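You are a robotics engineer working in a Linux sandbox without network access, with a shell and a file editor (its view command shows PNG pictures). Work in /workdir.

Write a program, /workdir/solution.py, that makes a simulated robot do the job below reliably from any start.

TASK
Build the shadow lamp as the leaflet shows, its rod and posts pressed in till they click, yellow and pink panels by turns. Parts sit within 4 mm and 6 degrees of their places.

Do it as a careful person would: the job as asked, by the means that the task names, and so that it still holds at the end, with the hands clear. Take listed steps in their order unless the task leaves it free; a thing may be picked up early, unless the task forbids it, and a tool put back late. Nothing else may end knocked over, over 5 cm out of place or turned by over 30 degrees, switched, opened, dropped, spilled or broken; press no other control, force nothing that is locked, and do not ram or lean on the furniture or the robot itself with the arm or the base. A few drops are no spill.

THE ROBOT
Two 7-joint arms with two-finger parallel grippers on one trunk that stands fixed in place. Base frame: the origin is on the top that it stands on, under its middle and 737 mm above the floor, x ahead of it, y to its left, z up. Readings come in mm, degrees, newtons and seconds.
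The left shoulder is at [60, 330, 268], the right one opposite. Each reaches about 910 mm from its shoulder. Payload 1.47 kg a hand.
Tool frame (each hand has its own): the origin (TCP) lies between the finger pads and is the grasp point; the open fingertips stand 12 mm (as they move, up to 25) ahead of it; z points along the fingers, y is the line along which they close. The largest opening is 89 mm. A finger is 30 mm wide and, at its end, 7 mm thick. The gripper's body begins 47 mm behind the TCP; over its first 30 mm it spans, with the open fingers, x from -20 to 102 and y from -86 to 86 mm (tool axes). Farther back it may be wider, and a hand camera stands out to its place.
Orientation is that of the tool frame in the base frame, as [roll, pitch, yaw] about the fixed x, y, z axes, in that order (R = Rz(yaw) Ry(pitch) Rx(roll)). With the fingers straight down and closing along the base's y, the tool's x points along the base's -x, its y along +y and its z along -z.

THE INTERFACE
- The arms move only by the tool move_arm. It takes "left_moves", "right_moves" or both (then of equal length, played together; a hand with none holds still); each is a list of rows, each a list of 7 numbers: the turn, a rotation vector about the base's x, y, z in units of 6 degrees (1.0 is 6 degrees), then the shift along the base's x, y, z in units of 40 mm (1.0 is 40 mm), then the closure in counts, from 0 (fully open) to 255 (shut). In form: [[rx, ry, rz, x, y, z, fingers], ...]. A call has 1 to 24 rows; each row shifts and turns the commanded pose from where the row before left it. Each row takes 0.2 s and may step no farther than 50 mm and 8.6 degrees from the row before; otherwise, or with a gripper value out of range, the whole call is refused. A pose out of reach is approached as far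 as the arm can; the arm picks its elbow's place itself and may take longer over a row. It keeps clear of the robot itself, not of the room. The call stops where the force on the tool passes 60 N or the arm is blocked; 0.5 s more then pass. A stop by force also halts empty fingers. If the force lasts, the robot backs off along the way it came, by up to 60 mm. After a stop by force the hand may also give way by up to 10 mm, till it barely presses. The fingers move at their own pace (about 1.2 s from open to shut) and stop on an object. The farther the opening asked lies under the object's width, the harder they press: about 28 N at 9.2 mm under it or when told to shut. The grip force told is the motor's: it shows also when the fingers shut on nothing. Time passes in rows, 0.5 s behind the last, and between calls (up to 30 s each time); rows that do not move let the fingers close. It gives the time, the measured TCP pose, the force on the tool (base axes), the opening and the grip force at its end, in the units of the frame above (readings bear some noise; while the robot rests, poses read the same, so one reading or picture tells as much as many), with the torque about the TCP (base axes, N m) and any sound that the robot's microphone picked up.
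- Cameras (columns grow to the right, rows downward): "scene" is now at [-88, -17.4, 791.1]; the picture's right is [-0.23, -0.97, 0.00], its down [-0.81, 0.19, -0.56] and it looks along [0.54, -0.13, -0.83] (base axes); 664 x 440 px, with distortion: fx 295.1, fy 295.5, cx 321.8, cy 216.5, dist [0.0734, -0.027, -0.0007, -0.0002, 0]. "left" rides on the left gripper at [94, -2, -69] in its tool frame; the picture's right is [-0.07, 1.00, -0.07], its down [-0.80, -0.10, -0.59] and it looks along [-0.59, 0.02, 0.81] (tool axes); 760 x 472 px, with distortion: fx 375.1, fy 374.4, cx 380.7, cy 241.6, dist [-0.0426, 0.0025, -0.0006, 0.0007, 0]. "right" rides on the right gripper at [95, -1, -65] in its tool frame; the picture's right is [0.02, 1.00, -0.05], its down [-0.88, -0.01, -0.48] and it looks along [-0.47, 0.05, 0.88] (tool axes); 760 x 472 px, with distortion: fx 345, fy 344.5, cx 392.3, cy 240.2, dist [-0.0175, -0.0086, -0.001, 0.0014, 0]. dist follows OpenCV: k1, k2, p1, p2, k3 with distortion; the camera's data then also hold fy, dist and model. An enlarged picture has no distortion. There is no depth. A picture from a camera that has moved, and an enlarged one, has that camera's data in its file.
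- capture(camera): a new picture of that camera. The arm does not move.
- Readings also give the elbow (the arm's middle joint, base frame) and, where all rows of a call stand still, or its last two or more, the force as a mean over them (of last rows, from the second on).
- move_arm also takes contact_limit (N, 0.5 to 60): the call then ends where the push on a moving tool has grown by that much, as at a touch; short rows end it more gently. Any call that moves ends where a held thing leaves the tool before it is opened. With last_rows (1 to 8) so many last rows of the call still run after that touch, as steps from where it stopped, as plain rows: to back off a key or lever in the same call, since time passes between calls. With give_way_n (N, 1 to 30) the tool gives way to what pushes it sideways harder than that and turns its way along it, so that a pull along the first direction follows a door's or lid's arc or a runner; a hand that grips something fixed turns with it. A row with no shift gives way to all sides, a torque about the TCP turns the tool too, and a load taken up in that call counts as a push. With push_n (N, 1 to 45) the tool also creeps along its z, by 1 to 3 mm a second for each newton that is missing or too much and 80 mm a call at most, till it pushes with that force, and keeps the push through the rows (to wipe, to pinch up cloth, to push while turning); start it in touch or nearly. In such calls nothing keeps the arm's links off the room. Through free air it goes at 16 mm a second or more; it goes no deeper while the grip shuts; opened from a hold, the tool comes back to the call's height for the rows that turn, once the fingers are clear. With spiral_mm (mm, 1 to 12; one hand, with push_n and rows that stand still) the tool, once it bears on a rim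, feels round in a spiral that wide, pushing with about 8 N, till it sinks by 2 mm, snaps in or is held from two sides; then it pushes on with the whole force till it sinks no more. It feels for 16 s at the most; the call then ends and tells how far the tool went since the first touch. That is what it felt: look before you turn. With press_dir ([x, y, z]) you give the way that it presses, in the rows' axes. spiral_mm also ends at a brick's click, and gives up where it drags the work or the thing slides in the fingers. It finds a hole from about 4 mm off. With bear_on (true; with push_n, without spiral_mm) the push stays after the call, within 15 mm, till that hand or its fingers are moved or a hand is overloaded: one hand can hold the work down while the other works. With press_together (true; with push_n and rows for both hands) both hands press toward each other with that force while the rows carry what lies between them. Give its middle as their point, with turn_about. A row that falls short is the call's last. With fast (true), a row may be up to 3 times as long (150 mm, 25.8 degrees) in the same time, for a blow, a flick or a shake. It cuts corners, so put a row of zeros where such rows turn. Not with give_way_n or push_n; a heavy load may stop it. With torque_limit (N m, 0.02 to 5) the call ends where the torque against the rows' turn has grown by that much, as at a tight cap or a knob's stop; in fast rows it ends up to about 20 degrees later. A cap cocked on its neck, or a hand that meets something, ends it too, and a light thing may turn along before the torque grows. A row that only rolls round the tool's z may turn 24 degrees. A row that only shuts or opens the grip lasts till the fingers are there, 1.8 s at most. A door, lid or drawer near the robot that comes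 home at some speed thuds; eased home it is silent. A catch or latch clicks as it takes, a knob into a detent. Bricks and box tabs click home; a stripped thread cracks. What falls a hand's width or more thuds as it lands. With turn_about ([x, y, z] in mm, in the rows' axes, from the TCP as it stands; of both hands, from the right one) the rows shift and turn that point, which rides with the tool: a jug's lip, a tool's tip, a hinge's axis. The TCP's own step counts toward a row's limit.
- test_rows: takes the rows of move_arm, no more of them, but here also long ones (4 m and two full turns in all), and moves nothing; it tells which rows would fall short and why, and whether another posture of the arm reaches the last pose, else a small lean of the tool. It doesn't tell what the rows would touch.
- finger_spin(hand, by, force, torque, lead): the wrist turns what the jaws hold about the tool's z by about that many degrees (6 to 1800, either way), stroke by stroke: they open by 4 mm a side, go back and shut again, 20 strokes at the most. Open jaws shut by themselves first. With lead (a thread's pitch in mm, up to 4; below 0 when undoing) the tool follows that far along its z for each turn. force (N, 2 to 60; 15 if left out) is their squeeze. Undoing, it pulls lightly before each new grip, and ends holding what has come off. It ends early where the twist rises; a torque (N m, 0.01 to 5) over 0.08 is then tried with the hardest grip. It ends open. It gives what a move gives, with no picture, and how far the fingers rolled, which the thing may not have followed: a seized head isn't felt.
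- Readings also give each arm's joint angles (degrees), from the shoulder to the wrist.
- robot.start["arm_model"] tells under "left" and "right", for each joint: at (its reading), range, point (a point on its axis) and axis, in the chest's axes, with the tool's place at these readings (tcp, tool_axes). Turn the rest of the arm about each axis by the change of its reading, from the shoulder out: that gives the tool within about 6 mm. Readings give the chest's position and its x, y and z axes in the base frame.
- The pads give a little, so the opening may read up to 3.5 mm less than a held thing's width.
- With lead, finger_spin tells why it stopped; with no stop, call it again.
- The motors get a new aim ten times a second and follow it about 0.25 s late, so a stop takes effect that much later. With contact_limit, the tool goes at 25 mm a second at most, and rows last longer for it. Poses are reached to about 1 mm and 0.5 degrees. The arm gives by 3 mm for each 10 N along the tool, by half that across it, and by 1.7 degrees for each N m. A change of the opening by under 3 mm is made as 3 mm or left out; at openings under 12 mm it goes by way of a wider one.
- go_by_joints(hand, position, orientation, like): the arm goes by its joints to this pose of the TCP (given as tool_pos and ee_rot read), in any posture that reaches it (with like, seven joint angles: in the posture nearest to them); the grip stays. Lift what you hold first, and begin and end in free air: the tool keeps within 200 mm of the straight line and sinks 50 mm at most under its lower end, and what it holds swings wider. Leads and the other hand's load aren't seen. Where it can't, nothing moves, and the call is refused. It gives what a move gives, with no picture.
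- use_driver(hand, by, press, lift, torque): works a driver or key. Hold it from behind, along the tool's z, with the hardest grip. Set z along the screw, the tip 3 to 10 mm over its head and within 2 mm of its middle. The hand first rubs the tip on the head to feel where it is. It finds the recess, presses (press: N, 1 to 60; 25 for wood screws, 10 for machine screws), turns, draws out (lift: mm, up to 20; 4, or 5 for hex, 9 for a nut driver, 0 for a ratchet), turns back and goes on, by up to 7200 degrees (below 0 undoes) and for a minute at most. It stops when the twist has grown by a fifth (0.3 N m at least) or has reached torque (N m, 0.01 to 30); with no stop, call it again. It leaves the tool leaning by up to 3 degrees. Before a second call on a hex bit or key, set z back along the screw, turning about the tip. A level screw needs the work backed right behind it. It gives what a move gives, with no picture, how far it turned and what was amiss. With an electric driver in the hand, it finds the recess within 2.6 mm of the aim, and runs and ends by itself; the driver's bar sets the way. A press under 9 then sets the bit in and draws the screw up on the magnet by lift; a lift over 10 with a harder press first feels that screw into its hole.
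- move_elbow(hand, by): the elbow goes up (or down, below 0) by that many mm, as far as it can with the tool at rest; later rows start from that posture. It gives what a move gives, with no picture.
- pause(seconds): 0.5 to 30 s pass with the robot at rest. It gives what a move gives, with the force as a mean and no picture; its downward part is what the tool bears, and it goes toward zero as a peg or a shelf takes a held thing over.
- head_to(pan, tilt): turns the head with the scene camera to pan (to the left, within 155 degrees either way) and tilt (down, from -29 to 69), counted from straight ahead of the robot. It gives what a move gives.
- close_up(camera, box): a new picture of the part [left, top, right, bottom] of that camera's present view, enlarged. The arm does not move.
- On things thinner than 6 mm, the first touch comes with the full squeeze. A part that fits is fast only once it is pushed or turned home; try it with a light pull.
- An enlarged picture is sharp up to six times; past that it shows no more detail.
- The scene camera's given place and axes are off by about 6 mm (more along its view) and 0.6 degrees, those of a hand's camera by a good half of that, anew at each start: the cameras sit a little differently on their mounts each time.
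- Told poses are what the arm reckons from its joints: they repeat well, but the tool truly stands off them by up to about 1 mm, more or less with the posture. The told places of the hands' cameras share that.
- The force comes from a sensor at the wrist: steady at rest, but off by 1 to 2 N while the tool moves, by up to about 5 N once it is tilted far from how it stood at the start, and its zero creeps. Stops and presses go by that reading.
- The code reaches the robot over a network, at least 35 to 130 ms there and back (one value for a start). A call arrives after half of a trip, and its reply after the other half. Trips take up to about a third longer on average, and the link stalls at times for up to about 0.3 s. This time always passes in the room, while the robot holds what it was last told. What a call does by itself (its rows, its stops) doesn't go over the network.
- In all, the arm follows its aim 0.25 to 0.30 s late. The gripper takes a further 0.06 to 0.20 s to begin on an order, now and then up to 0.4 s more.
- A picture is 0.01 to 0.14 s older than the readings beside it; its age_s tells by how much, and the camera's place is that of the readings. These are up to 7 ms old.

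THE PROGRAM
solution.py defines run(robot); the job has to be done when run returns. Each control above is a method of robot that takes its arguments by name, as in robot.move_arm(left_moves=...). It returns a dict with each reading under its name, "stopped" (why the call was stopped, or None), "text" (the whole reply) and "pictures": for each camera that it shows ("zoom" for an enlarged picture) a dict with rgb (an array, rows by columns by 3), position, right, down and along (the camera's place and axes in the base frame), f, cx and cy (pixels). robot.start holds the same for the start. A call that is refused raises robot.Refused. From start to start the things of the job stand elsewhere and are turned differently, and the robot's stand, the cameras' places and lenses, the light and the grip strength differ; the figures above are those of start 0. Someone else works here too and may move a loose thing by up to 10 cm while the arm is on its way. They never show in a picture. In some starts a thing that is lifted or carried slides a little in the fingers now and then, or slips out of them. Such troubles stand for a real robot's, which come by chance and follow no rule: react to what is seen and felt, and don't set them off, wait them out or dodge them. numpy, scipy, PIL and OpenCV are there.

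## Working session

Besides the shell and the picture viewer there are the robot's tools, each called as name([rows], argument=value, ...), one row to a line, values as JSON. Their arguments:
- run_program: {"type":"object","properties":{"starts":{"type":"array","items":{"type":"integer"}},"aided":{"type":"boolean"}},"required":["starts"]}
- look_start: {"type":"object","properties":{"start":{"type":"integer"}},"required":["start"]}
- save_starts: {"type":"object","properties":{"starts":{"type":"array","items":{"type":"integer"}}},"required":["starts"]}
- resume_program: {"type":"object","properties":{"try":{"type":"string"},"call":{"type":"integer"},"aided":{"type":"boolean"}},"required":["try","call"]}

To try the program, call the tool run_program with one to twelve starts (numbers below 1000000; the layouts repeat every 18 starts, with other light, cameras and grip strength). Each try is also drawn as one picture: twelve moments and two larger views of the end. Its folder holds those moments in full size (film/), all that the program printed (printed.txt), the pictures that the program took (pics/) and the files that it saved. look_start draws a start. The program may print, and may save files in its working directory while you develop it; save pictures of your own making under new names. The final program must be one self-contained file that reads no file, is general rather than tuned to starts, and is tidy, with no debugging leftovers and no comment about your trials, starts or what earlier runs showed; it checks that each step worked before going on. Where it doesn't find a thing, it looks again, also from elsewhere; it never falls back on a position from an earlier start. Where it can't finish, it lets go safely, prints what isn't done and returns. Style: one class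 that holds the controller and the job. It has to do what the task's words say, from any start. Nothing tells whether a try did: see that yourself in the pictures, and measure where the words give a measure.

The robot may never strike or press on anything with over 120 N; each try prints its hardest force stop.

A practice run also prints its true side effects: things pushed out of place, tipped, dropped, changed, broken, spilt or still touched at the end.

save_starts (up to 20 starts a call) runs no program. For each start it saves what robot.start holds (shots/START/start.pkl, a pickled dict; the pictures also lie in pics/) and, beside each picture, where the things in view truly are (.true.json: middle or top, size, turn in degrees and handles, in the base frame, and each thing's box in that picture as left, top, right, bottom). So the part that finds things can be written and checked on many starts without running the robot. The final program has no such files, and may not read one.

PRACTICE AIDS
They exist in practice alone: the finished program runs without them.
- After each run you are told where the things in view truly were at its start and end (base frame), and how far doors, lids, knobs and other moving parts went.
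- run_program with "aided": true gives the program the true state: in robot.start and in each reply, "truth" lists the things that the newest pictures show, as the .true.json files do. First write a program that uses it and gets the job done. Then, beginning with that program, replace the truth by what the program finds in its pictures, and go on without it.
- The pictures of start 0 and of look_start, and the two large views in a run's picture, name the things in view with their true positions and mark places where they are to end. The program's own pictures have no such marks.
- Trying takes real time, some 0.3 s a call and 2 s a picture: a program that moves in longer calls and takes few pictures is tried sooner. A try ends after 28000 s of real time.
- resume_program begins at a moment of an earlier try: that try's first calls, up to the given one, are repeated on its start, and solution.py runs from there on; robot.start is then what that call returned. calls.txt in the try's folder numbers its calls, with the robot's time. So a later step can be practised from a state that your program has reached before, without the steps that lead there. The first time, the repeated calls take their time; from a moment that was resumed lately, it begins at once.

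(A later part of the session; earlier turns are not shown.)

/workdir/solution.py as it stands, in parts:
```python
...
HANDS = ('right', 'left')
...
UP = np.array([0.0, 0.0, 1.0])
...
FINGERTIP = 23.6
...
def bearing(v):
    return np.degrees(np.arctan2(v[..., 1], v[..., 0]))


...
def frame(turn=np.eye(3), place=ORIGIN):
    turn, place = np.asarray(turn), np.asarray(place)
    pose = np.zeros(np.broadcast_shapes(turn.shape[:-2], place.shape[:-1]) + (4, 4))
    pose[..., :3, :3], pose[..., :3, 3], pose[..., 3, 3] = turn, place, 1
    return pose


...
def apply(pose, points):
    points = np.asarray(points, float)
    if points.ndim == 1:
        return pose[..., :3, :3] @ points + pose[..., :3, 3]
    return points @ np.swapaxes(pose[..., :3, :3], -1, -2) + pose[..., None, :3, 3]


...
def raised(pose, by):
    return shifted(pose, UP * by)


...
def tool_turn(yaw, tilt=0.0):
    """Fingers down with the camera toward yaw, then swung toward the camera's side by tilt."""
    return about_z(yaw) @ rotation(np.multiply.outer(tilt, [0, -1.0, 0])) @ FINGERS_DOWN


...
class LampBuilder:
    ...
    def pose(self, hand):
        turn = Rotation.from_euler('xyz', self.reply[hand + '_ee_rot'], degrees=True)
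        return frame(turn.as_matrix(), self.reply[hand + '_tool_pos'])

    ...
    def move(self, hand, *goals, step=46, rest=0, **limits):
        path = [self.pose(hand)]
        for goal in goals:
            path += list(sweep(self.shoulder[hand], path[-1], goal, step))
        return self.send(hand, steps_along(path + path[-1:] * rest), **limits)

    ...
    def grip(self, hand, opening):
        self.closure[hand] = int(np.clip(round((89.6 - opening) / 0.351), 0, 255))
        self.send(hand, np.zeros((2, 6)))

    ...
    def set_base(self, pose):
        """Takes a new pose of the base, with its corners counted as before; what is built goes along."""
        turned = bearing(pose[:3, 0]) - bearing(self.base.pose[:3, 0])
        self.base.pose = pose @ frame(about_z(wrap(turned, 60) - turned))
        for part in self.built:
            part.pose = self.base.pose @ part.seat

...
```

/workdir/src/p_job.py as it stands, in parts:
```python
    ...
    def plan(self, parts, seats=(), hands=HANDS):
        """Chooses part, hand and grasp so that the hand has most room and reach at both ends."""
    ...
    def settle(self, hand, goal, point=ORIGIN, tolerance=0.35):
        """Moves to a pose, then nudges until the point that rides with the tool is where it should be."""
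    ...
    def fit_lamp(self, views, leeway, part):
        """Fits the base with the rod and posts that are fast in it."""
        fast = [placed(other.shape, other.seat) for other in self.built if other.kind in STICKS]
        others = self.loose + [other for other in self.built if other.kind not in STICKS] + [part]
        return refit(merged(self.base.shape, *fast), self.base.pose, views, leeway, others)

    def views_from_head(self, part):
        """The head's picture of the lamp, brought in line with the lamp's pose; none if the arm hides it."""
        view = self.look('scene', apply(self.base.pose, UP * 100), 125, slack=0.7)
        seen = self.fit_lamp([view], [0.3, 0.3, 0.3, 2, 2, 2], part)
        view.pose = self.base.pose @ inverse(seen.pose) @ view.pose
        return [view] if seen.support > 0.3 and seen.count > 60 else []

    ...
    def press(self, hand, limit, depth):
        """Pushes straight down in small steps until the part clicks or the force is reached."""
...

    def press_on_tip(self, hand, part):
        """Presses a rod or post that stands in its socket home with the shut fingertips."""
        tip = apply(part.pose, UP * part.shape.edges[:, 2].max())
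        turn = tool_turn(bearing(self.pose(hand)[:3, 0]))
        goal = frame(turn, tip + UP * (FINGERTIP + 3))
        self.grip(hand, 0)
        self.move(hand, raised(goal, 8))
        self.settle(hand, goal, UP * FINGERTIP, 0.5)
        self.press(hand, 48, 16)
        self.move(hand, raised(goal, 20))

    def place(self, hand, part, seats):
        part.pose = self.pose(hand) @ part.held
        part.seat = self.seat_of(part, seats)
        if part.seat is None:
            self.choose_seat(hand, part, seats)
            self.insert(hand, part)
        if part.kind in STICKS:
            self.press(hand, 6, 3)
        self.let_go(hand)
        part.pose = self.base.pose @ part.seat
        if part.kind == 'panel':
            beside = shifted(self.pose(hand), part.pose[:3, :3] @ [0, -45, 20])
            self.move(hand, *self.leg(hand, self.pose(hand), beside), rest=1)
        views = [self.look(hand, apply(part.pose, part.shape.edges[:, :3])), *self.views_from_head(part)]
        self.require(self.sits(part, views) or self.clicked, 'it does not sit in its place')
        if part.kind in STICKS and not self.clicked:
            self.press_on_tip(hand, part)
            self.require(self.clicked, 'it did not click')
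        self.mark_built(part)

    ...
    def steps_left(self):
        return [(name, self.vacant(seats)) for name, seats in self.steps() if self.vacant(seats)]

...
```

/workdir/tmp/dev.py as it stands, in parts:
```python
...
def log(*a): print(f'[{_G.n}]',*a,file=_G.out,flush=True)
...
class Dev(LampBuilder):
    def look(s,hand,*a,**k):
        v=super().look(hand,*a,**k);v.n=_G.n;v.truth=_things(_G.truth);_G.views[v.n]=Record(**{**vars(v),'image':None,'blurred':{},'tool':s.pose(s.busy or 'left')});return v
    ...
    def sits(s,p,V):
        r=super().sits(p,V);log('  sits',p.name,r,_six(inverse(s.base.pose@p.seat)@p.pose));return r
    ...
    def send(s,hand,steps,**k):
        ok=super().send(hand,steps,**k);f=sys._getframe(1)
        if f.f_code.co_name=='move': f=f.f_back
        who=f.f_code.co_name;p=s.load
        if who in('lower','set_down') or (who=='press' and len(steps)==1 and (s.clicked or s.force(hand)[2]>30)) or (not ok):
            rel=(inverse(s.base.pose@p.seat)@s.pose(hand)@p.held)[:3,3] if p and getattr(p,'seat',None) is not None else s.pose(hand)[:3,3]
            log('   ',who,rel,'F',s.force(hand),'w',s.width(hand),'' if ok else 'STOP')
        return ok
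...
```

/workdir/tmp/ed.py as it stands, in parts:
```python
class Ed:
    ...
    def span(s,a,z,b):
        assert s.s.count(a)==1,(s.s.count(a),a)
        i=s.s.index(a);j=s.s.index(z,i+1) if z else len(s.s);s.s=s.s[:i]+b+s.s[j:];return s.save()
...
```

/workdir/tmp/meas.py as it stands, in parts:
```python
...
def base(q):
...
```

```bash
cd /workdir && cat src/d_robot.py; cat tmp/dev.py; cat tmp/mk.sh
```

```text
# ---------------------------------------------------------------- the robot's build

def arm_posture(shoulder, poses):
    """How an arm with its elbow up holds these tool poses."""
    x, z = poses[..., :3, 0], poses[..., :3, 2]
    flange = poses[..., :3, 3] - 247 * z - shoulder
    forearm = unit(unit(flange * [1, 1, 0]) - 0.3 * UP)
    crank = unit(forearm - (forearm * z).sum(-1, keepdims=True) * z)
    wrist = flange - 76 * crank
    spin = np.arctan2((np.cross(x, crank) * z).sum(-1), (crank * x).sum(-1))
    return Record(stretch=np.linalg.norm(wrist, axis=-1), spin=np.degrees(spin), bearing=bearing(flange),
                  radius=(wrist * unit(flange * [1, 1, 0])).sum(-1), height=wrist[..., 2],
                  bend=angle_between(forearm, z))


def upper_arm(shoulder, poses):
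    """Points within the upper arm, which bulges to its right, as it stands for each tool pose."""
    arm = arm_posture(shoulder, poses)
    cosine = (arm.stretch ** 2 + 298 ** 2 - 351 ** 2) / (2 * 298 * arm.stretch)
    lean = np.degrees(np.arctan2(arm.radius, arm.height) - np.arccos(cosine.clip(-1, 1))) - 10
    link = frame(about_z(arm.bearing) @ rotation(np.multiply.outer(lean, [0, 1.0, 0])), shoulder)
    return apply(link, [[0, -85, 100], [0, -85, 140], [0, -85, 180], [20, 0, 220], [45, 0, 270]])


def reach_margin(shoulder, poses):
    """How far tool poses lie inside the arm's range; below zero they are outside."""
    arm = arm_posture(shoulder, poses)
    return np.min([640 - arm.stretch, arm.stretch - 190, arm.radius - 110,
                   2 * (155 - np.abs(arm.spin)), 2 * (arm.bend - 15), 2 * (135 - arm.bend)], axis=0)


def sweep(shoulder, start, goal, step):
    """Poses from start to goal, turning the way round that the last joint allows."""
    swings = [swing(-UP, pose[:3, 2]) for pose in (start, goal)]
    yaws = [bearing(rotation(-s) @ pose[:3, 0]) for s, pose in zip(swings, (start, goal))]
    shift = goal[:3, 3] - start[:3, 3]
    short = wrap(yaws[1] - yaws[0])
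    for turn in (short, short - np.copysign(360, short)):
        angle = abs(turn) + np.linalg.norm(swings[1] - swings[0])
        n = int(max(np.linalg.norm(shift) / step, angle / 8.2)) + 1
        t = np.arange(1, n + 1)[:, None] / n
        turns = rotation(swings[0] + t * (swings[1] - swings[0])) @ tool_turn(yaws[0] + t[:, 0] * turn)
        poses = frame(turns, start[:3, 3] + t * shift)
        spins = arm_posture(shoulder, np.vstack([start[None], poses])).spin
        if abs(short) < 20 or np.abs(np.diff(spins)).max() < 180:
            break
    return poses


def steps_along(poses):
    poses = np.array(poses)
    turns = turn_vector(poses[1:, :3, :3] @ np.swapaxes(poses[:-1, :3, :3], 1, 2))
    return np.c_[turns, np.diff(poses[:, :3, 3], axis=0)]


def within_reach(shoulder, poses):
    """The poses, each drawn toward the shoulder or pushed from it as far as the arm needs."""
    poses = np.array(poses)
    for _ in range(80):
        arm = arm_posture(shoulder, poses)
        way = 1.0 * ((arm.stretch < 200) | (arm.radius < 115)) - (arm.stretch > 641)
        if not way.any():
            break
        poses[..., :3, 3] += 3 * way[..., None] * about_z(arm.bearing)[..., 0]
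    return poses


def drawn_back(opening):
    """How far the fingertips stand behind the place that they have when shut."""
    return np.interp(opening, [45, 58, 75, 89], [0, 1.9, 6, 11.6])


def hand_boxes(opening):
    """The hand as boxes in its tool frame, fingers first: rows of middle and half size."""
    w, back = opening / 2, drawn_back(opening)
    finger = [(15, w, w + 7, -19, FINGERTIP), (9.5, w + 7, w + 14, -19, 13), (10, w, w + 21, -19, -3),
              (15, w, w + 33, -36, -19), (15, w, 55 + 0.85 * w, -50, -36)]
    spans = [(-x, x, *sorted([side * y0, side * y1]), z0 - back, z1 - back)
             for x, y0, y1, z0, z1 in finger for side in (-1, 1)]
    spans += [(-24, 24, -55 - 0.7 * w, 55 + 0.7 * w, -77, -47), (-33, 33, -55, 55, -120, -77),
              (-40, 40, -55, 55, -160, -120), (-60, 0, -32, 32, -128, -83), (-55, 55, -55, 55, -340, -160),
              (66, 116, -23, 23, -112, -57), (0, 90, -20, 20, -130, -66)]
    spans = np.reshape(spans, (-1, 3, 2))
    return np.hstack([spans.mean(2), np.diff(spans)[..., 0] / 2])


def hand_solids(tool, opening, count):
    return solids_at(tool, np.array([block(b[:3], b[3:]) for b in hand_boxes(opening)[:count]]))


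def hand_balls(tool, opening):
    return balls_at(tool, merged(*[slab(b[:3], b[3:], step=max(7, b[3:].min())) for b in hand_boxes(opening)]).balls)


def hand_bottom(poses, opening):
    """The lowest point of each of the hand's boxes, at each pose."""
    boxes = hand_boxes(opening)
    return apply(poses, boxes[:, :3])[..., 2] - np.abs(poses[:, 2, :3]) @ boxes[:, 3:].T


def hand_gap(poses, opening, balls):
    """The least distance, up to 40 mm, between the hand at each pose and the balls."""
    local = np.float32(apply(inverse(poses), balls[:, :3]))
    radii = np.broadcast_to(np.float32(balls[:, 3]), local.shape[:2])
    near = (np.abs(local - np.float32([28, 0, -158])) < np.float32([128, 135, 222]) + radii[..., None]).all(2)
    gaps = np.full(near.shape, 40, np.float32)
    points, least = local[near], np.inf
    for box in np.float32(hand_boxes(opening)):
        least = np.minimum(least, ((np.abs(points - box[:3]) - box[3:]).clip(0) ** 2).sum(1))
    gaps[near] = np.sqrt(least) - radii[near]
    return gaps.min(1, initial=40)


def load_gap(poses, load, balls):
    """The least distance, up to 40 mm, between balls that ride at each pose and the fixed balls."""
    distances, nearest = cKDTree(balls[:, :3]).query(apply(poses, load[:, :3]))
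    return (distances - balls[nearest, 3] - load[:, 3]).min(1).clip(None, 40)


def balls_at(pose, balls):
    return np.c_[apply(pose, balls[:, :3]), balls[:, 3]]


def ball_chain(a, b, radius, n):
    return np.c_[segment(a, b, n)[:, :3], np.full(n, radius)]


def column(shoulder):
    """Balls that cover an arm's column and, as it stands when parked, its shoulder joint."""
    axle = polar(95, 90 - np.copysign(25, shoulder[1]))
    return np.vstack([ball_chain(shoulder * [1, 1, 0], shoulder + UP * 60, 76, 16),
                      ball_chain(shoulder - axle, shoulder + axle, 76, 8)])




# ======================= development hooks (not part of the final program)
import pickle,time,sys,traceback,base64,zlib
np.set_printoptions(suppress=True,precision=1,linewidth=200)
_T0=time.time();_G=Record(n=0,b=None,out=open('log.txt','w'),truth=None,pic=0)
def log(*a): print(f'[{_G.n}]',*a,file=_G.out,flush=True)
class _Proxy:
    def __init__(s,r): s.r=r;s.start=r.start;s.Refused=r.Refused
    def __getattr__(s,k):
        def call(**kw):
            _G.n+=1
            try: o=getattr(s.r,k)(**kw)
            except s.Refused as e: log('REFUSED',k,e);raise
            if (o.get('stopped') and 'as much as was asked' not in o['stopped']) or o.get('heard'): log('  ev',str(o.get('stopped'))[:110],'|',o.get('heard'))
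            _watch(o)
            if k in('capture','close_up'): _G.truth=o.get('truth');_G.pic=_G.n
            return o
        return call
def _things(T): return [] if not T else T['things'] if isinstance(T,dict) else T
def _watch(o):
    b=_G.b;T=_things(o.get('truth'))
    if not T or b is None or not getattr(b,'busy',None) or b.busy+'_tool_pos' not in o: return
    tool=frame(Rotation.from_euler('xyz',o[b.busy+'_ee_rot'],degrees=True).as_matrix(),o[b.busy+'_tool_pos'])
    _G.hist.append((_G.n,o['time_s'],b.busy,tool,o[b.busy+'_grip_width'],b.load and b.load.kind,[(t['name'],t['centre'],t.get('tilt')) for t in T if 'centre' in t]))
    if b.load:
        c=apply(tool@b.load.held,UP*b.load.shape.edges[:,2].max()/2);T=[t for t in T if b.load.kind in t['name']]
        if not T: return
        t=min(T,key=lambda t:np.linalg.norm(c-t['centre']));rel=apply(inverse(tool),t['centre'])
        if np.linalg.norm(c-t['centre'])>45: return
        if _G.rel is not None and np.linalg.norm(rel-_G.rel)>2.5: log('  SLID',b.load.kind,rel-_G.rel,'tilt',t['tilt']);_G.rel=None
        if _G.rel is None: _G.rel=rel
    else: _G.rel=None
_G.rel=None;_G.hist=[]
def _six(T): return np.r_[turn_vector(T[:3,:3]),T[:3,3]]
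def _true(shape,pose):
    T=_G.truth
    if not T: return ''
    T=T['things'] if isinstance(T,dict) else T
    kind=[k for k,s in _G.b.shapes.items() if s is shape]
    T=[t for t in T if kind and kind[0] in t['name']]
    if not T: return ''
    c=apply(pose,UP*(shape.edges[:,2].max()+5.7*(kind[0]=='ring'))/2);t=min(T,key=lambda t:np.linalg.norm(c-t['centre']))
    return f"est-true {c-t['centre']} tilt {angle_between(pose[:3,2],UP):.1f}/{t['tilt']}"
_fit=fit
def fit(shape,pose,views,leeway,reaches,others=(),**kw):
    r=_fit(shape,pose,views,leeway,reaches,others,**kw);f=sys._getframe(1)
    while f.f_code.co_name in('<genexpr>','best'): f=f.f_back
    who=f.f_code.co_name
    if who not in('attempt','calibrate','candidates','fit_in_hand','refit','find_workplace'): _note(who,r,shape,pose,views,leeway,reaches,others,kw)
    return r
_refit=refit
def refit(shape,pose,views,leeway,others,anchor=None):
    r=_refit(shape,pose,views,leeway,others,anchor);f=sys._getframe(1)
    while f.f_code.co_name in('<genexpr>','best','fit_lamp'): f=f.f_back
    if f.f_code.co_name=='inspect': _G.insp.append(r.support)
    if f.f_code.co_name not in('sits','inspect','hold_out'): _note(f.f_code.co_name,r,shape,pose,views,leeway,None,others,{})
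    return r
_fih=fit_in_hand
def fit_in_hand(part,tool,views,others):
    shape,held=part.shape,part.held;r=_fih(part,tool,views,others);_note('hand',r,shape,tool@held,views,None,None,others,dict(anchor=tool@frame(place=UP*12)));return r
def _note(who,r,shape,pose,views,leeway,reaches,others,kw):
    if 1:
        A=kw.get('anchor');kind=[k for k,s in _G.b.shapes.items() if s is shape]
        d=_six(inverse(A)@r.pose@inverse(pose)@A) if A is not None else np.r_[turn_vector(r.pose[:3,:3]@pose[:3,:3].T),(r.pose-pose)[:3,3]]
        log('  fit',who,*kind,f'sup {r.support:.2f} n {r.count} strain {r.strain:.1f} d',d,_true(shape,r.pose))
        for v in views:
            P=apply(r.pose,outline(shape,apply(inverse(r.pose),v.pose[:3,3]))[:,:3]);P=P[in_sight(v,P,others)]
            _G.marks.setdefault(getattr(v,'n',0),[]).append(np.float32(project(v,P)))
        _G.fits.append(dict(n=_G.n,who=who,kind=kind,size=_G.b.size,pose=pose,views=[getattr(v,'n',0) for v in views],leeway=leeway,reaches=reaches,others=[(o.kind,o.pose) for o in others],kw=kw,out=r.pose,truth=_G.truth))
_G.marks={};_G.fits=[];_G.views={}
class Dev(LampBuilder):
    def look(s,hand,*a,**k):
        v=super().look(hand,*a,**k);v.n=_G.n;v.truth=_things(_G.truth);_G.views[v.n]=Record(**{**vars(v),'image':None,'blurred':{},'tool':s.pose(s.busy or 'left')});return v
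    def calibrate(s,hand,target):
        b,v=super().calibrate(hand,target);c=s.correction[hand];s.info[hand]=(b,c);log('cal',hand,b.pose[:3,3],round(b.size,4),round(b.support,2),_six(c).round(2).tolist());return b,v
    def correct_camera(s,n,by,V):
        super().correct_camera(n,by,V)
        if n=='scene': log('cal scene',_six(by))
    def find_parts(s,views):
        V=[Record(**{**vars(v),'blurred':{}}) for v in views]
        pickle.dump(dict(V=V,info=s.info,base=s.base.pose,board=s.board,size=s.size,built=[(p.kind,p.seat) for p in s.built],leaflet=s.leaflet),open('log.pkl' if not len(s.leaflet) else f'survey{_G.n}.pkl','wb'))
        super().find_parts(views);log('found',' '.join(f'{p.name[:3]}{p.support*100:.0f}@{p.pose[0,3]:.0f},{p.pose[1,3]:.0f}'+('L' if p.pose[2,2]<.9 else '') for p in s.loose),'holders',len(s.holders))
    def dump(s):
        st={k:v for k,v in vars(s).items() if k not in('robot','reply')};st['camera']={h:Record(**{**vars(c),'blurred':{},'image':c.image*0}) for h,c in s.camera.items()}
        open(f'state{_G.n}.pkl','wb').write(zlib.compress(pickle.dumps(st)))
    def build_one(s,*a):
        s.dump()
        try: return super().build_one(*a)
        except ValueError: log('FAIL',traceback.format_exc()[-900:]);raise
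    def give_up(s,e): log(traceback.format_exc()[-700:]);super().give_up(e)
    def get_bearings(s):
        if '_STATE' not in globals(): return super().get_bearings()
        if _REC:
            if s.width(s.busy)<1: s.closure[s.busy]=255
            s.recover()
    def recover(s): 
        s.dump();log('RECOVER')
        try: return super().recover()
        except ValueError: log('FAIL',traceback.format_exc()[-900:]);raise
    def pick(s,c):
        h,p=c.hand,c.part;a=p.pose@c.grasp;sh=s.shoulder[h]
        log('PLAN',p.name,'SIDE'*by_its_sides(p),p.pose[:3,3],h,f'tilt {90-angle_between(a[:3,0],UP):.0f} spin {arm_posture(sh,a).spin:.0f} gap {hand_gap(a[None],p.rule.opening,s.obstacles(p))[0]:.1f} reach {reach_margin(sh,a):.0f} cost {c.cost:.0f} t={s.reply["time_s"]:.0f} real={time.time()-_T0:.0f}')
        super().pick(c)
    def set_down(s,h,p,a): super().set_down(h,p,a);log('SETDOWN',p.name,p.pose[:3,3])
    def sits(s,p,V):
        r=super().sits(p,V);log('  sits',p.name,r,_six(inverse(s.base.pose@p.seat)@p.pose));return r
    def inspect(s,p):
        a=p.support;n=len(s.loose);_G.insp=[];super().inspect(p);log('INSPECT',p.name,f'{a:.2f}',np.round(_G.insp,2).tolist(),len(s.loose)>n,middle_of(p),_true(p.shape,p.pose))
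    def choose_seat(s,h,p,seats):
        super().choose_seat(h,p,seats);a=s.tool_for(p,UP*HANDLING[p.kind].drop);sh=s.shoulder[h]
        log(f'  seat spin {arm_posture(sh,a).spin:.0f} gap {hand_gap(a[None],HANDLING[p.kind].opening,s.obstacles(p))[0]:.1f} reach {reach_margin(sh,a):.0f}')
    def require(s,c,t,*a):
        if not c: log('FAIL',t)
        super().require(c,t,*a)
    def travel(s,hand,goal,*a,**k):
        try: return super().travel(hand,goal,*a,**k)
        finally:
            if s.loose or s.built: log('  at',goal[:3,3],'err',_six(inverse(goal)@s.pose(hand)),'J',np.round(s.reply[hand+'_joint angles']).astype(int),'w',s.width(hand))
    def send(s,hand,steps,**k):
        ok=super().send(hand,steps,**k);f=sys._getframe(1)
        if f.f_code.co_name=='move': f=f.f_back
        who=f.f_code.co_name;p=s.load
        if who in('lower','set_down') or (who=='press' and len(steps)==1 and (s.clicked or s.force(hand)[2]>30)) or (not ok):
            rel=(inverse(s.base.pose@p.seat)@s.pose(hand)@p.held)[:3,3] if p and getattr(p,'seat',None) is not None else s.pose(hand)[:3,3]
            log('   ',who,rel,'F',s.force(hand),'w',s.width(hand),'' if ok else 'STOP')
        return ok
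def run(robot):
    r=_Proxy(robot)
    try:
        if '_STATE' in globals():
            b=_G.b=Dev.__new__(Dev);vars(b).update(pickle.loads(zlib.decompress(base64.b85decode(_STATE))));b.robot=r;b.reply=r.start;_G.n=_CALL
            for k,x in dict(giver=None,feet=[],surveys=1).items(): vars(b).setdefault(k,x)
            b.shapes={k:scaled(x,b.size) for k,x in SHAPES.items()}
            for p in b.loose+b.built+b.holders+[b.base]+[b.load]*bool(b.load): p.shape=b.shapes[p.kind];p.rule=(LIFTING if (p.rule.grip==60 if getattr(p,'rule',0) else 0) else HANDLING).get(p.kind)
            b.run()
        else:
            b=_G.b=Dev(r);b.info={};b.run()
    except Exception:
        log(traceback.format_exc());print(traceback.format_exc()[-100:])
    pickle.dump(dict(marks=_G.marks,fits=_G.fits,views=_G.views,hist=_G.hist),open('marks.pkl','wb'))
    print('built',len(b.built),'fails',open('log.txt').read().count('FAIL'),'real',round(time.time()-_T0))
#!/bin/bash
# mk.sh            -> dev build ; mk.sh final ; mk.sh RUNDIR CALL -> resume build
cd /workdir
cat src/[a-y]_*.py > solution.py
if [ "$1" != final ]; then cat tmp/dev.py >> solution.py; fi
if [ -n "$2" ]; then python -c "
import base64;print('_CALL=${3:-$2};_REC=${3:-0};_STATE=',base64.b85encode(open('runs/$1/state$2.pkl','rb').read()))" >> solution.py; fi
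python -m py_compile solution.py && echo built
```

```bash
cd /workdir && grep -n "" runs/025_start15/log.txt | sed -n 1,45p | cut -c1-200; ls runs/025_start15/state*.pkl | head -3; grep -n "press\|FAIL" runs/025_start0/log.txt | cut -c1-160 | head -40
```

```text
1:[24] cal right [380.2  28.2   8.8] 0.991 0.79 [0.36, -0.05, 0.49, 3.43, 0.18, 2.83]
2:[44] cal left [380.1  29.3   8.3] 0.9924 0.8 [0.11, -0.07, 0.3, -2.09, -2.05, 1.97]
3:[44] cal scene [ 0.4  0.3 -0.2  4.9 -5.8 -5.2]
4:[72] found roo66@143,-150 dru68@552,-11 rin68@473,-116 yel64@511,155 pin64@457,240 yel62@637,154 yel61@584,229 pin60@599,59 pin58@519,298 pos55@258,-187 pos55@233,-245 pos55@288,-234 pos55@327,-213 
5:[72] PLAN rod  [337.7 -93.5   8.6] left tilt 0 spin -6 gap 23.1 reach 117 cost 0 t=106 real=177
6:[74]   at [338.  -93.2 172.7] err [ 0.2 -0.1 -0.2  0.7  0.3  0.2] J [ 37  11  21 114  -5  56  -3] w 14.8
7:[75]   fit sight_part rod sup 0.77 n 69 strain 0.6 d [ 0.3  0.  -0.   0.8  0.9 -0. ] est-true [0.7 1.2 0.1] tilt 0.2/0
8:[85]   seat spin -4 gap 40.0 reach 117
9:[87]   at [379.7  28.8 172.9] err [ 0.2 -0.1  0.1 -0.  -0.4 -0.5] J [ 28  -2  15 128   0  54  -4] w 5.6
10:[90]   fit sight_seat sup 0.74 n 802 strain 1.6 d [-0.  -0.   0.1  0.4  1.1 -0.5] 
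11:[91]   fit views_from_head sup 0.78 n 725 strain 0.5 d [-0.1 -0.   0.  -0.3 -0.5  0. ] 
12:[91]   fit hand rod sup 0.70 n 152 strain 2.6 d [-0.1 -0.1 -0.  -0.5 -0.3 -0.5] est-true [0.2 1.5 0.3] tilt 0.3/0
13:[97]     lower [ 1.4 -0.3  1.5] F [-0.5  0.3  3.5] w 5.6 
14:[104]   fit views_from_head sup 0.77 n 713 strain 0.5 d [-0.1 -0.   0.  -0.3 -0.5 -0. ] 
15:[104]   sits rod True [ 2.2  5.1  0.  -0.2 -0.1  1.6]
16:[123]     press [390.2  22.3 162.5] F [-1.7  2.1 30.9] w 0.0 
17:[124]     press [390.1  22.6 162.5] F [ 0.   1.3 33. ] w 0.0 
18:[125]     press [389.8  22.2 162.5] F [-1.5  2.5 37.2] w 0.0 
19:[126]     press [389.5  21.9 162.4] F [-3.1  4.2 41. ] w 0.0 
20:[127]     press [389.6  22.2 162.4] F [-3.5  2.9 43.4] w 0.0 
21:[128]     press [389.8  22.5 162.3] F [-3.1  3.8 46.4] w 0.0 
22:[129]     press [390.   22.7 162.2] F [-4.7  5.2 50.2] w 0.0 
23:[130]   ev stopped in row 4 (left hand): the force on the tool passed its limit at 90 N (the readings are from after the  | snap
24:[130]     press [387.4  23.4 163.8] F [0.  0.  0.6] w 0.0 STOP
25:[131] PLAN ring  [ 472.6 -116.1    8. ] left tilt 30 spin 24 gap 17.8 reach 59 cost 11 t=190 real=274
26:[133]   at [ 465.3 -110.   108.4] err [-0.  -0.1  0.2 -0.2  0.   0.6] J [ 42  21   3 122 -41  10  51] w 52.0
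27:[134]   fit sight_part ring sup 0.84 n 83 strain 1.2 d [ 0.6 -0.1 -0.   1.5  0.7  0.5] est-true [ 1.1  1.6 -0. ] tilt 0.1/0
28:[147]   seat spin 21 gap 15.4 reach 55
29:[149]   at [373.3  34.  191.3] err [-0.1  0.  -0.2  0.1 -0.3 -0.5] J [ 35 -20  10 156 -10  15  22] w 38.1
30:[152]   fit sight_seat sup 0.74 n 976 strain 1.5 d [-0.  -0.  -0.   0.9 -1.6 -0.3] 
31:[153]   fit views_from_head sup 0.76 n 575 strain 0.4 d [-0.1 -0.   0.  -0.5  0.2  0.4] 
32:[153]   fit hand ring sup 0.80 n 209 strain 4.1 d [-0.1 -1.9 -0.  -0.1 -0.2  0.9] est-true [0.7 0.9 0.1] tilt 2.0/2
33:[163]     lower [ 0.6 -0.6 34.5] F [ 0.4 -0.6 -0.7] w 38.1 
34:[167]   fit views_from_head sup 0.75 n 490 strain 0.6 d [-0.1 -0.  -0.  -0.8 -0.2  0.5] 
35:[167]   sits ring True [ 0.1  0.1 -0.   0.5 -1.   0.9]
36:[167] PLAN drum  [552.3 -11.4   7.6] left tilt -0 spin -43 gap 23.2 reach 110 cost 3 t=232 real=328
37:[171]   at [552.7 -11.5 171.1] err [-0.1 -0.3  0.1 -0.8 -0.2  0.3] J [ 33  28   3  89  -2  64 -42] w 29.2
38:[172]   fit sight_part drum sup 0.82 n 169 strain 2.7 d [-0.2 -0.  -0.   0.3  1.1 -0.8] est-true [-0.3  1.9 -2.8] tilt 0.2/0
39:[178]   seat spin -34 gap 13.1 reach 117
40:[180]   at [381.4  28.2 198.3] err [ 0.3 -0.1  0.1  0.4  1.  -0.2] J [ 35  -4   9 126   0  58 -34] w 17.2
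41:[183]   fit sight_seat sup 0.73 n 914 strain 1.6 d [-0.   0.  -0.  -0.4 -0.1  0.5] 
42:[184]   fit views_from_head sup 0.76 n 517 strain 0.5 d [-0.1 -0.1 -0.  -0.4 -0.1  0. ] 
43:[184]   fit hand drum sup 0.71 n 410 strain 0.8 d [-0.1  0.1  0.  -0.2 -0.1  0.1] est-true [-0.2  1.5 -3.3] tilt 0.2/0
44:[191]     lower [-0.  -0.1 -1.4] F [0.2 1.6 0.8] w 17.2 
45:[195]   fit views_from_head sup 0.77 n 512 strain 0.5 d [-0.1 -0.1 -0.1 -0.2 -0.6 -0.1] 
runs/025_start15/state131.pkl
runs/025_start15/state167.pkl
runs/025_start15/state195.pkl
15:[100]     press [ 1.  -0.3 -0.1] F [-1.2  0.7  4.8] w 5.7 
52:[211]     press [448.1   4.3 194.2] F [-0.7 -0.4 16.9] w 0.0 
65:[261]     press [565.6 -46.2 194.4] F [ 0.1 -0.9 18. ] w 0.0 
77:[317]     press [ 547.7 -105.7  193.1] F [ 0.7  0.5 32.1] w 0.0 
78:[318]     press [ 547.9 -105.9  193.1] F [ 0.4 -0.4 34.5] w 0.0 
79:[319]     press [ 548.1 -106.1  193. ] F [ 0.9  0.4 36.8] w 0.0 
80:[320]     press [ 547.9 -106.1  193. ] F [ 0.8 -0.1 39.4] w 0.0 
81:[321]     press [ 547.4 -105.8  193. ] F [ 1.2  0.1 40.6] w 0.0 
82:[322]     press [ 547.7 -106.1  193.2] F [ 1.2  0.6 42.6] w 0.0 
83:[323]     press [ 548.4 -106.4  193.1] F [ 0.6 -0.2 45.5] w 0.0 
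84:[324]     press [ 548.  -106.2  192.9] F [ 0.9 -0.5 47.9] w 0.0 
86:[325]     press [ 547.9 -106.1  193.6] F [-1.6 -1.   3.8] w 0.0 STOP
87:[326] FAIL it did not click
123:[448]     press [522.4  13.9 194.1] F [-0.3  0.4 16. ] w 0.0 
136:[492]     press [ 462.3 -121.6  194.1] F [-0.8  0.7 17.6] w 0.0 
149:[541]     press [419.7 -62.7 194.1] F [-1.7  1.7 17.5] w 0.0 
162:[588]     press [ 536.4 -114.6  194. ] F [ 0.2 -0.4 15.2] w 0.0 
```

```bash
cd /workdir && sed -n 66,100p runs/025_start0/log.txt | cut -c1-170; sed -n 92,108p runs/025_start15/calls.txt | cut -c1-260; echo; sed -n 286,306p runs/025_start0/calls.txt | cut -c1-260
```

```text
[263] PLAN post  [ 284.  -177.5    2.9] right tilt -0 spin 2 gap 24.2 reach 40 cost 2 t=351 real=464
[265]   at [ 283.9 -177.   203.8] err [-0.2  0.2  0.1 -0.7 -0.9 -0.4] J [ 29 -40   5 155   3  65  -4] w 18.9
[266]   fit sight_part post sup 0.77 n 100 strain 1.6 d [ 0.3 -0.4  0.   0.6 -0.1  0.1] est-true [ 0.  -0.8 -0.5] tilt 0.4/0
[272]   seat spin -3 gap 13.5 reach 116
[274]   at [ 536.5 -114.3  187.2] err [ 0.1 -0.2 -0.1  0.8 -0.2 -0.3] J [ 23  12   1 108   0  59   3] w 9.2
[277]   fit sight_seat sup 0.69 n 683 strain 0.5 d [-0.  -0.   0.1 -0.  -0.3  0.1] 
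[278]   fit views_from_head sup 0.73 n 620 strain 0.5 d [-0.   0.1  0.   0.4  0.  -0.2] 
[278]   fit hand post sup 0.68 n 248 strain 1.8 d [ 0.1 -0.1  0.  -0.3 -0.  -0.4] est-true [-0.3  0.1 -0.7] tilt 0.3/1
[287]     lower [0.3 0.6 1.3] F [-0.1 -0.2  0.6] w 9.2 STOP
[295]   fit views_from_head sup 0.72 n 597 strain 0.4 d [-0.   0.1  0.   0.4  0.1 -0.2] 
[295]   sits post True [-0.4  5.  -0.  -0.  -0.1  2.3]
[317]     press [ 547.7 -105.7  193.1] F [ 0.7  0.5 32.1] w 0.0 
[318]     press [ 547.9 -105.9  193.1] F [ 0.4 -0.4 34.5] w 0.0 
[319]     press [ 548.1 -106.1  193. ] F [ 0.9  0.4 36.8] w 0.0 
[320]     press [ 547.9 -106.1  193. ] F [ 0.8 -0.1 39.4] w 0.0 
[321]     press [ 547.4 -105.8  193. ] F [ 1.2  0.1 40.6] w 0.0 
[322]     press [ 547.7 -106.1  193.2] F [ 1.2  0.6 42.6] w 0.0 
[323]     press [ 548.4 -106.4  193.1] F [ 0.6 -0.2 45.5] w 0.0 
[324]     press [ 548.  -106.2  192.9] F [ 0.9 -0.5 47.9] w 0.0 
[325]   ev stopped in row 1 (right hand): the arm was blocked; the commanded pose is now the measured one | None
[325]     press [ 547.9 -106.1  193.6] F [-1.6 -1.   3.8] w 0.0 STOP
[326] FAIL it did not click
[326] RECOVER
[329]   at [544.5 -47.8 382.2] err [ 0.4 -0.  -0.4 -0.5 -0.4  0.3] J [ 27  27   4  55   0 103  15] w 14.1
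[333]   at [425.7 -12.2 382.2] err [-0.2  0.3  0.1  0.4  0.6  0. ] J [ 39   2   4  90  -5  88 -91] w 14.1
[337]   at [ 454.2 -132.9  382.2] err [-0.  -0.3 -0.1  0.6  0.2  0.1] J [ 21 -10   3 103   5  83 128] w 14.1
[341]   at [495.4   4.3 382.2] err [-0.1 -0.1 -0.3 -0.   0.8  0.8] J [ 41  22  -3  62  -2 100 -37] w 14.1
[343]   at [ 539.3 -137.5  326.6] err [ 0.1  0.3 -0.1  0.1 -0.6 -0.4] J [ 36 -19 -14 140   8  14 -17] w 14.1
[347]   at [537.2  53.3 326.6] err [ 0.1  0.1 -0.  -0.   0.5  0.6] J [ 79  22 -32  88 -36  69  92] w 14.1
[351]   at [ 656.2 -225.1  326.6] err [ 0.1  0.2 -0.   0.1 -0.3  0. ] J [-25  17  24  92  41  67 -92] w 14.1
[355]   at [614.7 -66.2 376.6] err [-0.2  0.3  0.3 -0.4 -0.  -0. ] J [15  8 14 92 -9 56 16] w 14.1
[359]   at [ 278.  -146.9  379.3] err [ 0.1 -0.1  0.  -0.4  0.9 -1.2] J [43 18 29 70 -8 99 11] w 51.7
[363]   at [280.8 -31.3 379.3] err [-0.3  0.2  0.  -0.9 -0.1 -0.1] J [ 46 -12   9 105   6  84 114] w 51.7
[367]   at [ 181.2 -104.   379.3] err [ 0.2  0.1 -0.1 -0.3  0.7  0.5] J [ 69  -5   8  98  -4  87 -88] w 51.7
[371]   at [365.  -89.9 363.1] err [-0.  -0.   0.  -0.4  0.2  0.4] J [ 42  19   8  70   9 101  51] w 51.7
92 154.3 s test_rows
93 155.3 s move_arm
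94 156.5 s move_arm
95 157.5 s move_arm
96 158.5 s move_arm
97 160.3 s move_arm
98 161.1 s move_arm
99 161.9 s move_arm
100 163.3 s move_arm
101 164.6 s move_arm
102 165.6 s move_arm
103 165.6 s close_up
104 165.7 s close_up
105 167.2 s move_arm
106 167.9 s move_arm
107 169.0 s move_arm
108 170.0 s move_arm

286 377.2 s move_arm
287 379.2 s move_arm
288 380.0 s move_arm
289 380.8 s move_arm
290 381.6 s move_arm
291 383.1 s move_arm
292 384.3 s move_arm
293 385.3 s move_arm
294 385.4 s close_up
295 385.6 s close_up
296 387.4 s move_arm
297 388.3 s move_arm
298 389.3 s move_arm
299 390.4 s move_arm
300 391.4 s move_arm
301 392.4 s move_arm
302 393.4 s move_arm
303 394.3 s move_arm
304 395.1 s move_arm
305 396.0 s move_arm
306 396.9 s move_arm
```

```bash
cd /workdir && cat tmp/lib.py | head -40; cat tmp/stat.py | head -40
```

```text
import glob,json,pickle,time,sys,os
os.environ['OPENBLAS_NUM_THREADS']='1'
_s=''.join(open(f).read() for f in sorted(glob.glob('/workdir/src/[a-y]_*.py')));open('/workdir/tmp/all.py','w').write(_s);exec(compile(_s,'/workdir/tmp/all.py','exec'))
np.set_printoptions(suppress=True,precision=2,linewidth=170)
def draw(view,items,k=1,others=()):
    im=cv2.resize(view.image[...,::-1].copy(),None,fx=2,fy=2)
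    for shape,pose,*c in items:
        P=apply(pose,outline(shape,apply(inverse(pose),view.pose[:3,3]))[:,:3]);P=P[in_sight(view,P,others)]
        for x in project(view,P): cv2.circle(im,(int((x[0]*2+.5)*16),int((x[1]*2+.5)*16)),20,c[0] if c else (255,255,0),-1,cv2.LINE_AA,4)
    return cv2.resize(im,(int(760*k),int(472*k)),interpolation=cv2.INTER_AREA)
def sheet(ims,cols=2,out='tmp/a.png'):
    ims=list(ims)
    while len(ims)%cols: ims.append(ims[0]*0)
    cv2.imwrite(out,np.vstack([np.hstack(ims[i:i+cols]) for i in range(0,len(ims),cols)]))
def truth(start): return json.load(open(f'shots/{start%18}/pics/000_scene.true.json'))['things']
def data(st):
    return pickle.load(open(sorted(glob.glob(f'runs/*_start{st}/log.pkl'))[-1],'rb'))
def offline(st):
    L=data(st);b=LampBuilder(Record(start=pickle.load(open(f'shots/{st%18}/start.pkl','rb'))))
    b.size=L['size'];b.board=L['board'];b.shapes={k:scaled(s,b.size) for k,s in SHAPES.items()};b.base=Record(kind='base',shape=b.shapes['base'],pose=L['base'])
    return b,L['V']
def scene(f):
    L=pickle.load(open(f,'rb'));st=int(f.split('_start')[1].split('/')[0]);b=LampBuilder(Record(start=pickle.load(open(f'shots/{st%18}/start.pkl','rb'))))
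    b.size=L['size'];b.board=L['board'];b.shapes={k:scaled(s,b.size) for k,s in SHAPES.items()};b.base=Record(kind='base',shape=b.shapes['base'],pose=L['base'])
    b.built=[Record(kind=k,name=k,rule=HANDLING[k],seat=s,shape=b.shapes[k],pose=L['base']@s) for k,s in L.get('built',[])]
    T={}
    for v in L['V']:
        v.slack=.5
        for t in getattr(v,'truth',[]): T[(t['name'],tuple(t['centre']))]=t
    return b,L['V'],list(T.values())
import zlib
def state(f):
    b=LampBuilder.__new__(LampBuilder);vars(b).update(pickle.loads(zlib.decompress(open(f,'rb').read())));return b
def loadviews(run):
    sys.path.insert(0,'/workdir/tmp');from pics import picmap
    PM=picmap(run);M=pickle.load(open(run+'/marks.pkl','rb'))
    def get(n):
        v=M['views'][n]
        return Record(**{**vars(v),'image':cv2.imread(PM[n])[...,::-1].copy(),'blurred':{}})
    return M,get
import sys,re,glob,numpy as np,collections
np.set_printoptions(suppress=True,precision=2,linewidth=200)
D=collections.defaultdict(list);X=[]
for f in sorted(glob.glob(f'runs/{sys.argv[1]}_start*/log.txt')):
    cur='';hands=0;retr=[]
    for l in open(f):
        if 'PLAN' in l: cur=re.search('(rod|ring|drum|post|panel|roof)',l)[1];hands=0
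        m=re.search(r'fit (\w+) (\w* ?)sup (\S+) n (\d+) strain (\S+) d \[(.*?)\]( est-true \[(.*?)\])?',l)
        if m:
            e=np.array(m[8].split(),float) if m[8] else np.zeros(3);d=np.array(m[6].split(),float)
            D[m[1],cur].append([float(m[3]),int(m[4]),np.linalg.norm(d[3:]),np.abs(e).max()])
            if np.abs(e).max()>2.8 and cur!='drum' and m[1]!='sight_built': X.append(f[9:-8]+l.rstrip()[:150])
            if m[1]=='hand':
                hands+=1
                if hands>1: retr.append(l.split()[0]+cur)
    print(f[9:-8],'retries',*retr,'| slid',open(f).read().count('SLID'),'drops',open(f).read().count('left the tool'))
if len(sys.argv)>2:
  for k,v in sorted(D.items()): v=np.array(v);print(*k,len(v),'sup',v[:,0].min(),np.median(v[:,0]).round(2),'n',v[:,1].min(),'d',v[:,2].max().round(1),'e',v[:,3].max())
print(*X,sep='\n')
```

```bash
cd /workdir && python - <<'E'
exec(open('tmp/ed.py').read())
e=Ed('p')
e.span('    def press_on_tip','    def place(','''    def press_on_tip(self, hand, part):
        """Presses a rod or post home with the shut fingertips; if it leans, they first draw it upright."""
        over_tip = UP * (part.shape.edges[:, 2].max() + 3)
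        turn = tool_turn(bearing(self.pose(hand)[:3, 0]))
        goal = frame(turn, apply(part.pose, over_tip) + UP * FINGERTIP)
        righting = apply(self.base.pose @ part.seat, over_tip)[:2] - goal[:2, 3]
        self.grip(hand, 0)
        self.move(hand, raised(goal, 8))
        self.settle(hand, goal, UP * FINGERTIP, 0.5)
        if np.linalg.norm(righting) > 4:
            self.send(hand, np.outer([0] * 3 + [1 / 8] * 8, [0, 0, 0, *righting, 0]), push_n=4)
        self.press(hand, 40, 16)
        self.move(hand, raised(self.pose(hand), 20))

''')
E
cat tmp/ed.py; sed -n '/def press_on_tip/,/def seat_of/p' src/p_job.py | head -24
python - <<'E'
s=open('/workdir/tmp/dev.py').read()
s=s.replace("        if _REC:\n","        if '_HOOK' in globals(): exec(_HOOK,globals(),dict(s=s))\n        elif _REC:\n")
s=s.replace("if who in('lower','set_down') or","if who in('lower','set_down','press_on_tip') and (who!='press_on_tip' or 'push_n' in k) or")
open('/workdir/tmp/dev.py','w').write(s)
E
cat > tmp/hook_tip.py <<'E'
_HOOK='''
name,seats=s.steps_left()[0]
h=min(HANDS,key=lambda h,s=s:s.pose(h)[2,3]);s.busy=h
c=s.plan([p for p in s.loose if p.kind==_KIND],seats);p=c.part
s.loose.remove(p);s.closure[h]=int((89.6-p.rule.opening)/.351)
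p.seat=min(seats,key=lambda q,s=s,h=h:np.linalg.norm((s.base.pose@q-s.pose(h))[:2,3]))
s.set_base(s.fit_lamp([s.look(h)],[0.003, 0.003, 1, 2, 2, 0.3],p).pose)
p.pose=s.base.pose@p.seat
s.sits(p,[s.look(h, apply(p.pose, p.shape.edges[:, :3])), *s.views_from_head(p)])
s.press_on_tip(h,p);log('clicked',s.clicked)
raise RuntimeError('end of test')
'''
E
tmp/mk.sh 025_start15 72 102; echo "_KIND='rod'" >> solution.py; cat tmp/hook_tip.py >> solution.py
```

```text
class Ed:
    def __init__(s,f): s.f=f if '/' in f else __import__('glob').glob(f'/workdir/src/{f}_*.py')[0];s.s=open(s.f).read()
    def rep(s,a,b):
        assert s.s.count(a)==1,(s.s.count(a),a)
        s.s=s.s.replace(a,b);return s.save()
    def span(s,a,z,b):
        assert s.s.count(a)==1,(s.s.count(a),a)
        i=s.s.index(a);j=s.s.index(z,i+1) if z else len(s.s);s.s=s.s[:i]+b+s.s[j:];return s.save()
    def save(s): open(s.f,'w').write(s.s);return s
    def press_on_tip(self, hand, part):
        """Presses a rod or post home with the shut fingertips; if it leans, they first draw it upright."""
        over_tip = UP * (part.shape.edges[:, 2].max() + 3)
        turn = tool_turn(bearing(self.pose(hand)[:3, 0]))
        goal = frame(turn, apply(part.pose, over_tip) + UP * FINGERTIP)
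        righting = apply(self.base.pose @ part.seat, over_tip)[:2] - goal[:2, 3]
        self.grip(hand, 0)
        self.move(hand, raised(goal, 8))
        self.settle(hand, goal, UP * FINGERTIP, 0.5)
        if np.linalg.norm(righting) > 4:
            self.send(hand, np.outer([0] * 3 + [1 / 8] * 8, [0, 0, 0, *righting, 0]), push_n=4)
        self.press(hand, 40, 16)
        self.move(hand, raised(self.pose(hand), 20))

    def place(self, hand, part, seats):
        part.pose = self.pose(hand) @ part.held
        part.seat = self.seat_of(part, seats)
        if part.seat is None:
            self.choose_seat(hand, part, seats)
            self.insert(hand, part)
        if part.kind in STICKS:
            self.press(hand, 6, 3)
        self.let_go(hand)
        part.pose = self.base.pose @ part.seat
built
```

resume_program(try="025_start15", call=102, aided=true)

```text
start 15: the program ran to its end; ended at 183 s after 17 calls; force stops 0; side effects: none; picture: runs/026_start15/film.png
truly, at the start (base frame, mm): white light ring middle [473.0, -116.0, 19.0], turned -105.0 degrees; shadow drum middle [552.0, -11.0, 51.0], turned -162.0 degrees; yellow lamp panel middle [511.0, 155.0, 76.0], turned -129.0 degrees; pink lamp panel middle [520.0, 298.0, 76.0], turned 56.0 degrees; yellow lamp panel middle [638.0, 153.0, 76.0], turned -119.0 degrees; pink lamp panel middle [458.0, 240.0, 76.0], turned -144.0 degrees; yellow lamp panel middle [585.0, 229.0, 76.0], turned -138.0 degrees; pink lamp panel middle [599.0, 59.0, 76.0], turned -146.0 degrees; lamp roof middle [143.0, -150.0, 36.0], turned -29.0 degrees; brass pivot rod middle [338.0, -94.0, 68.0], turned 170.0 degrees; bamboo post middle [245.0, -314.0, 87.0], turned 166.0 degrees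; bamboo post middle [288.0, -234.0, 87.0], turned -97.0 degrees; bamboo post middle [327.0, -214.0, 87.0], turned -102.0 degrees; bamboo post middle [233.0, -245.0, 87.0], turned -7.0 degrees; bamboo post middle [258.0, -187.0, 87.0], turned 88.0 degrees; bamboo post middle [308.0, -161.0, 87.0], turned -13.0 degrees
truly, at the end (base frame, mm): white light ring middle [473.0, -116.0, 19.0], turned -105.0 degrees; shadow drum middle [552.0, -11.0, 51.0], turned -162.0 degrees; yellow lamp panel middle [511.0, 155.0, 76.0], turned -129.0 degrees; pink lamp panel middle [520.0, 298.0, 76.0], turned 56.0 degrees; yellow lamp panel middle [638.0, 153.0, 76.0], turned -119.0 degrees; pink lamp panel middle [458.0, 240.0, 76.0], turned -144.0 degrees; yellow lamp panel middle [585.0, 229.0, 76.0], turned -138.0 degrees; pink lamp panel middle [599.0, 59.0, 76.0], turned -146.0 degrees; lamp roof middle [143.0, -150.0, 36.0], turned -29.0 degrees; brass pivot rod middle [380.0, 29.0, 80.0], turned -173.0 degrees; bamboo post middle [245.0, -314.0, 87.0], turned 166.0 degrees; bamboo post middle [288.0, -234.0, 87.0], turned -97.0 degrees; bamboo post middle [327.0, -214.0, 87.0], turned -102.0 degrees; bamboo post middle [233.0, -245.0, 87.0], turned -7.0 degrees; bamboo post middle [258.0, -187.0, 87.0], turned 88.0 degrees; bamboo post middle [308.0, -161.0, 87.0], turned -13.0 degrees
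Not done: 1 x rod, 1 x ring, 1 x drum, 6 x post, 3 x yellow panel, 3 x pink panel, 1 x roof (end of test).
built 0 fails 0 real 156
```

```bash
cd /workdir && head -12 runs/026_start15/log.txt | cut -c1-170; tmp/mk.sh 025_start0 263 293; echo "_KIND='post'" >> solution.py; cat tmp/hook_tip.py >> solution.py
```

```text
[103]   fit <module> sup 0.72 n 746 strain 1.9 d [ 0.  -0.   0.1  0.4  1.  -0.6] 
[105]   fit views_from_head sup 0.77 n 714 strain 0.5 d [-0.1 -0.   0.  -0.3 -0.4  0.1] 
[105]   sits rod True [ 2.3  5.2 -0.  -0.2  0.1  2.5]
[112]     press_on_tip [381.1  29.1 164.6] F [ 0.  -0.1  4.3] w 0.0 
[115]   ev None | snap
[115]     press [381.2  28.5 163.3] F [-0.9  0.2 11.7] w 0.0 
[117] clicked True
[117] Traceback (most recent call last):
  File "solution.py", line 1742, in run
    self.get_bearings()
    ~~~~~~~~~~~~~~~~~^^
  File "solution.py", line 1846, in get_bearings
built
```

resume_program(try="025_start0", call=293, aided=true)

```text
start 0: the program ran to its end; ended at 392 s after 2 calls; force stops 0; side effects: none; picture: runs/027_start0/film.png
truly, at the start (base frame, mm): white light ring middle [448.0, -225.0, 14.0], turned 96.0 degrees; shadow drum middle [547.0, -206.0, 46.0], turned 70.0 degrees; yellow lamp panel middle [672.0, -26.0, 71.0], turned -172.0 degrees; pink lamp panel middle [673.0, 36.0, 71.0], turned 180.0 degrees; yellow lamp panel middle [786.0, -111.0, 71.0], turned -165.0 degrees; pink lamp panel middle [763.0, 39.0, 71.0], turned -175.0 degrees; yellow lamp panel middle [688.0, -115.0, 71.0], turned 1.0 degrees; pink lamp panel middle [776.0, -32.0, 71.0], turned 7.0 degrees; lamp roof middle [238.0, -66.0, 31.0], turned 112.0 degrees; brass pivot rod middle [373.0, -126.0, 63.0], turned 97.0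 degrees; bamboo post middle [193.0, -246.0, 81.0], turned 77.0 degrees; bamboo post middle [270.0, -229.0, 81.0], turned 36.0 degrees; bamboo post middle [317.0, -240.0, 81.0], turned 126.0 degrees; bamboo post middle [183.0, -186.0, 81.0], turned 152.0 degrees; bamboo post middle [284.0, -177.0, 81.0], turned 93.0 degrees; bamboo post middle [314.0, -179.0, 81.0], turned -37.0 degrees
truly, at the end (base frame, mm): white light ring middle [493.0, -54.0, 37.0], turned 107.0 degrees; shadow drum middle [494.0, -55.0, 106.0], turned 86.0 degrees; yellow lamp panel middle [672.0, -26.0, 71.0], turned -172.0 degrees; pink lamp panel middle [673.0, 36.0, 71.0], turned 180.0 degrees; yellow lamp panel middle [786.0, -111.0, 71.0], turned -165.0 degrees; pink lamp panel middle [763.0, 39.0, 71.0], turned -175.0 degrees; yellow lamp panel middle [688.0, -115.0, 71.0], turned 1.0 degrees; pink lamp panel middle [776.0, -32.0, 71.0], turned 7.0 degrees; lamp roof middle [238.0, -66.0, 31.0], turned 112.0 degrees; brass pivot rod middle [493.0, -55.0, 74.0], turned 108.0 degrees; bamboo post middle [193.0, -246.0, 81.0], turned 77.0 degrees; bamboo post middle [270.0, -229.0, 81.0], turned 36.0 degrees; bamboo post middle [449.0, 4.0, 93.0], turned 139.0 degrees; bamboo post middle [183.0, -186.0, 81.0], turned 152.0 degrees; bamboo post middle [537.0, -114.0, 94.0], turned 78.0 degrees; bamboo post middle [567.0, -46.0, 93.0], turned -37.0 degrees
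Not done: 4 x post, 3 x yellow panel, 3 x pink panel, 1 x roof (The truth value of an array with more than one element is ambiguous. Use a.any() or a.all()).
built 5 fails 0 real 422
```

```bash
cd /workdir && sed -i 's/^s.loose.remove(p);/s.loose=list(filter(lambda q,p=p:q is not p,s.loose));/' tmp/hook_tip.py; tmp/mk.sh 025_start0 263 293; echo "_KIND='post'" >> solution.py; cat tmp/hook_tip.py >> solution.py
```

```text
built
```

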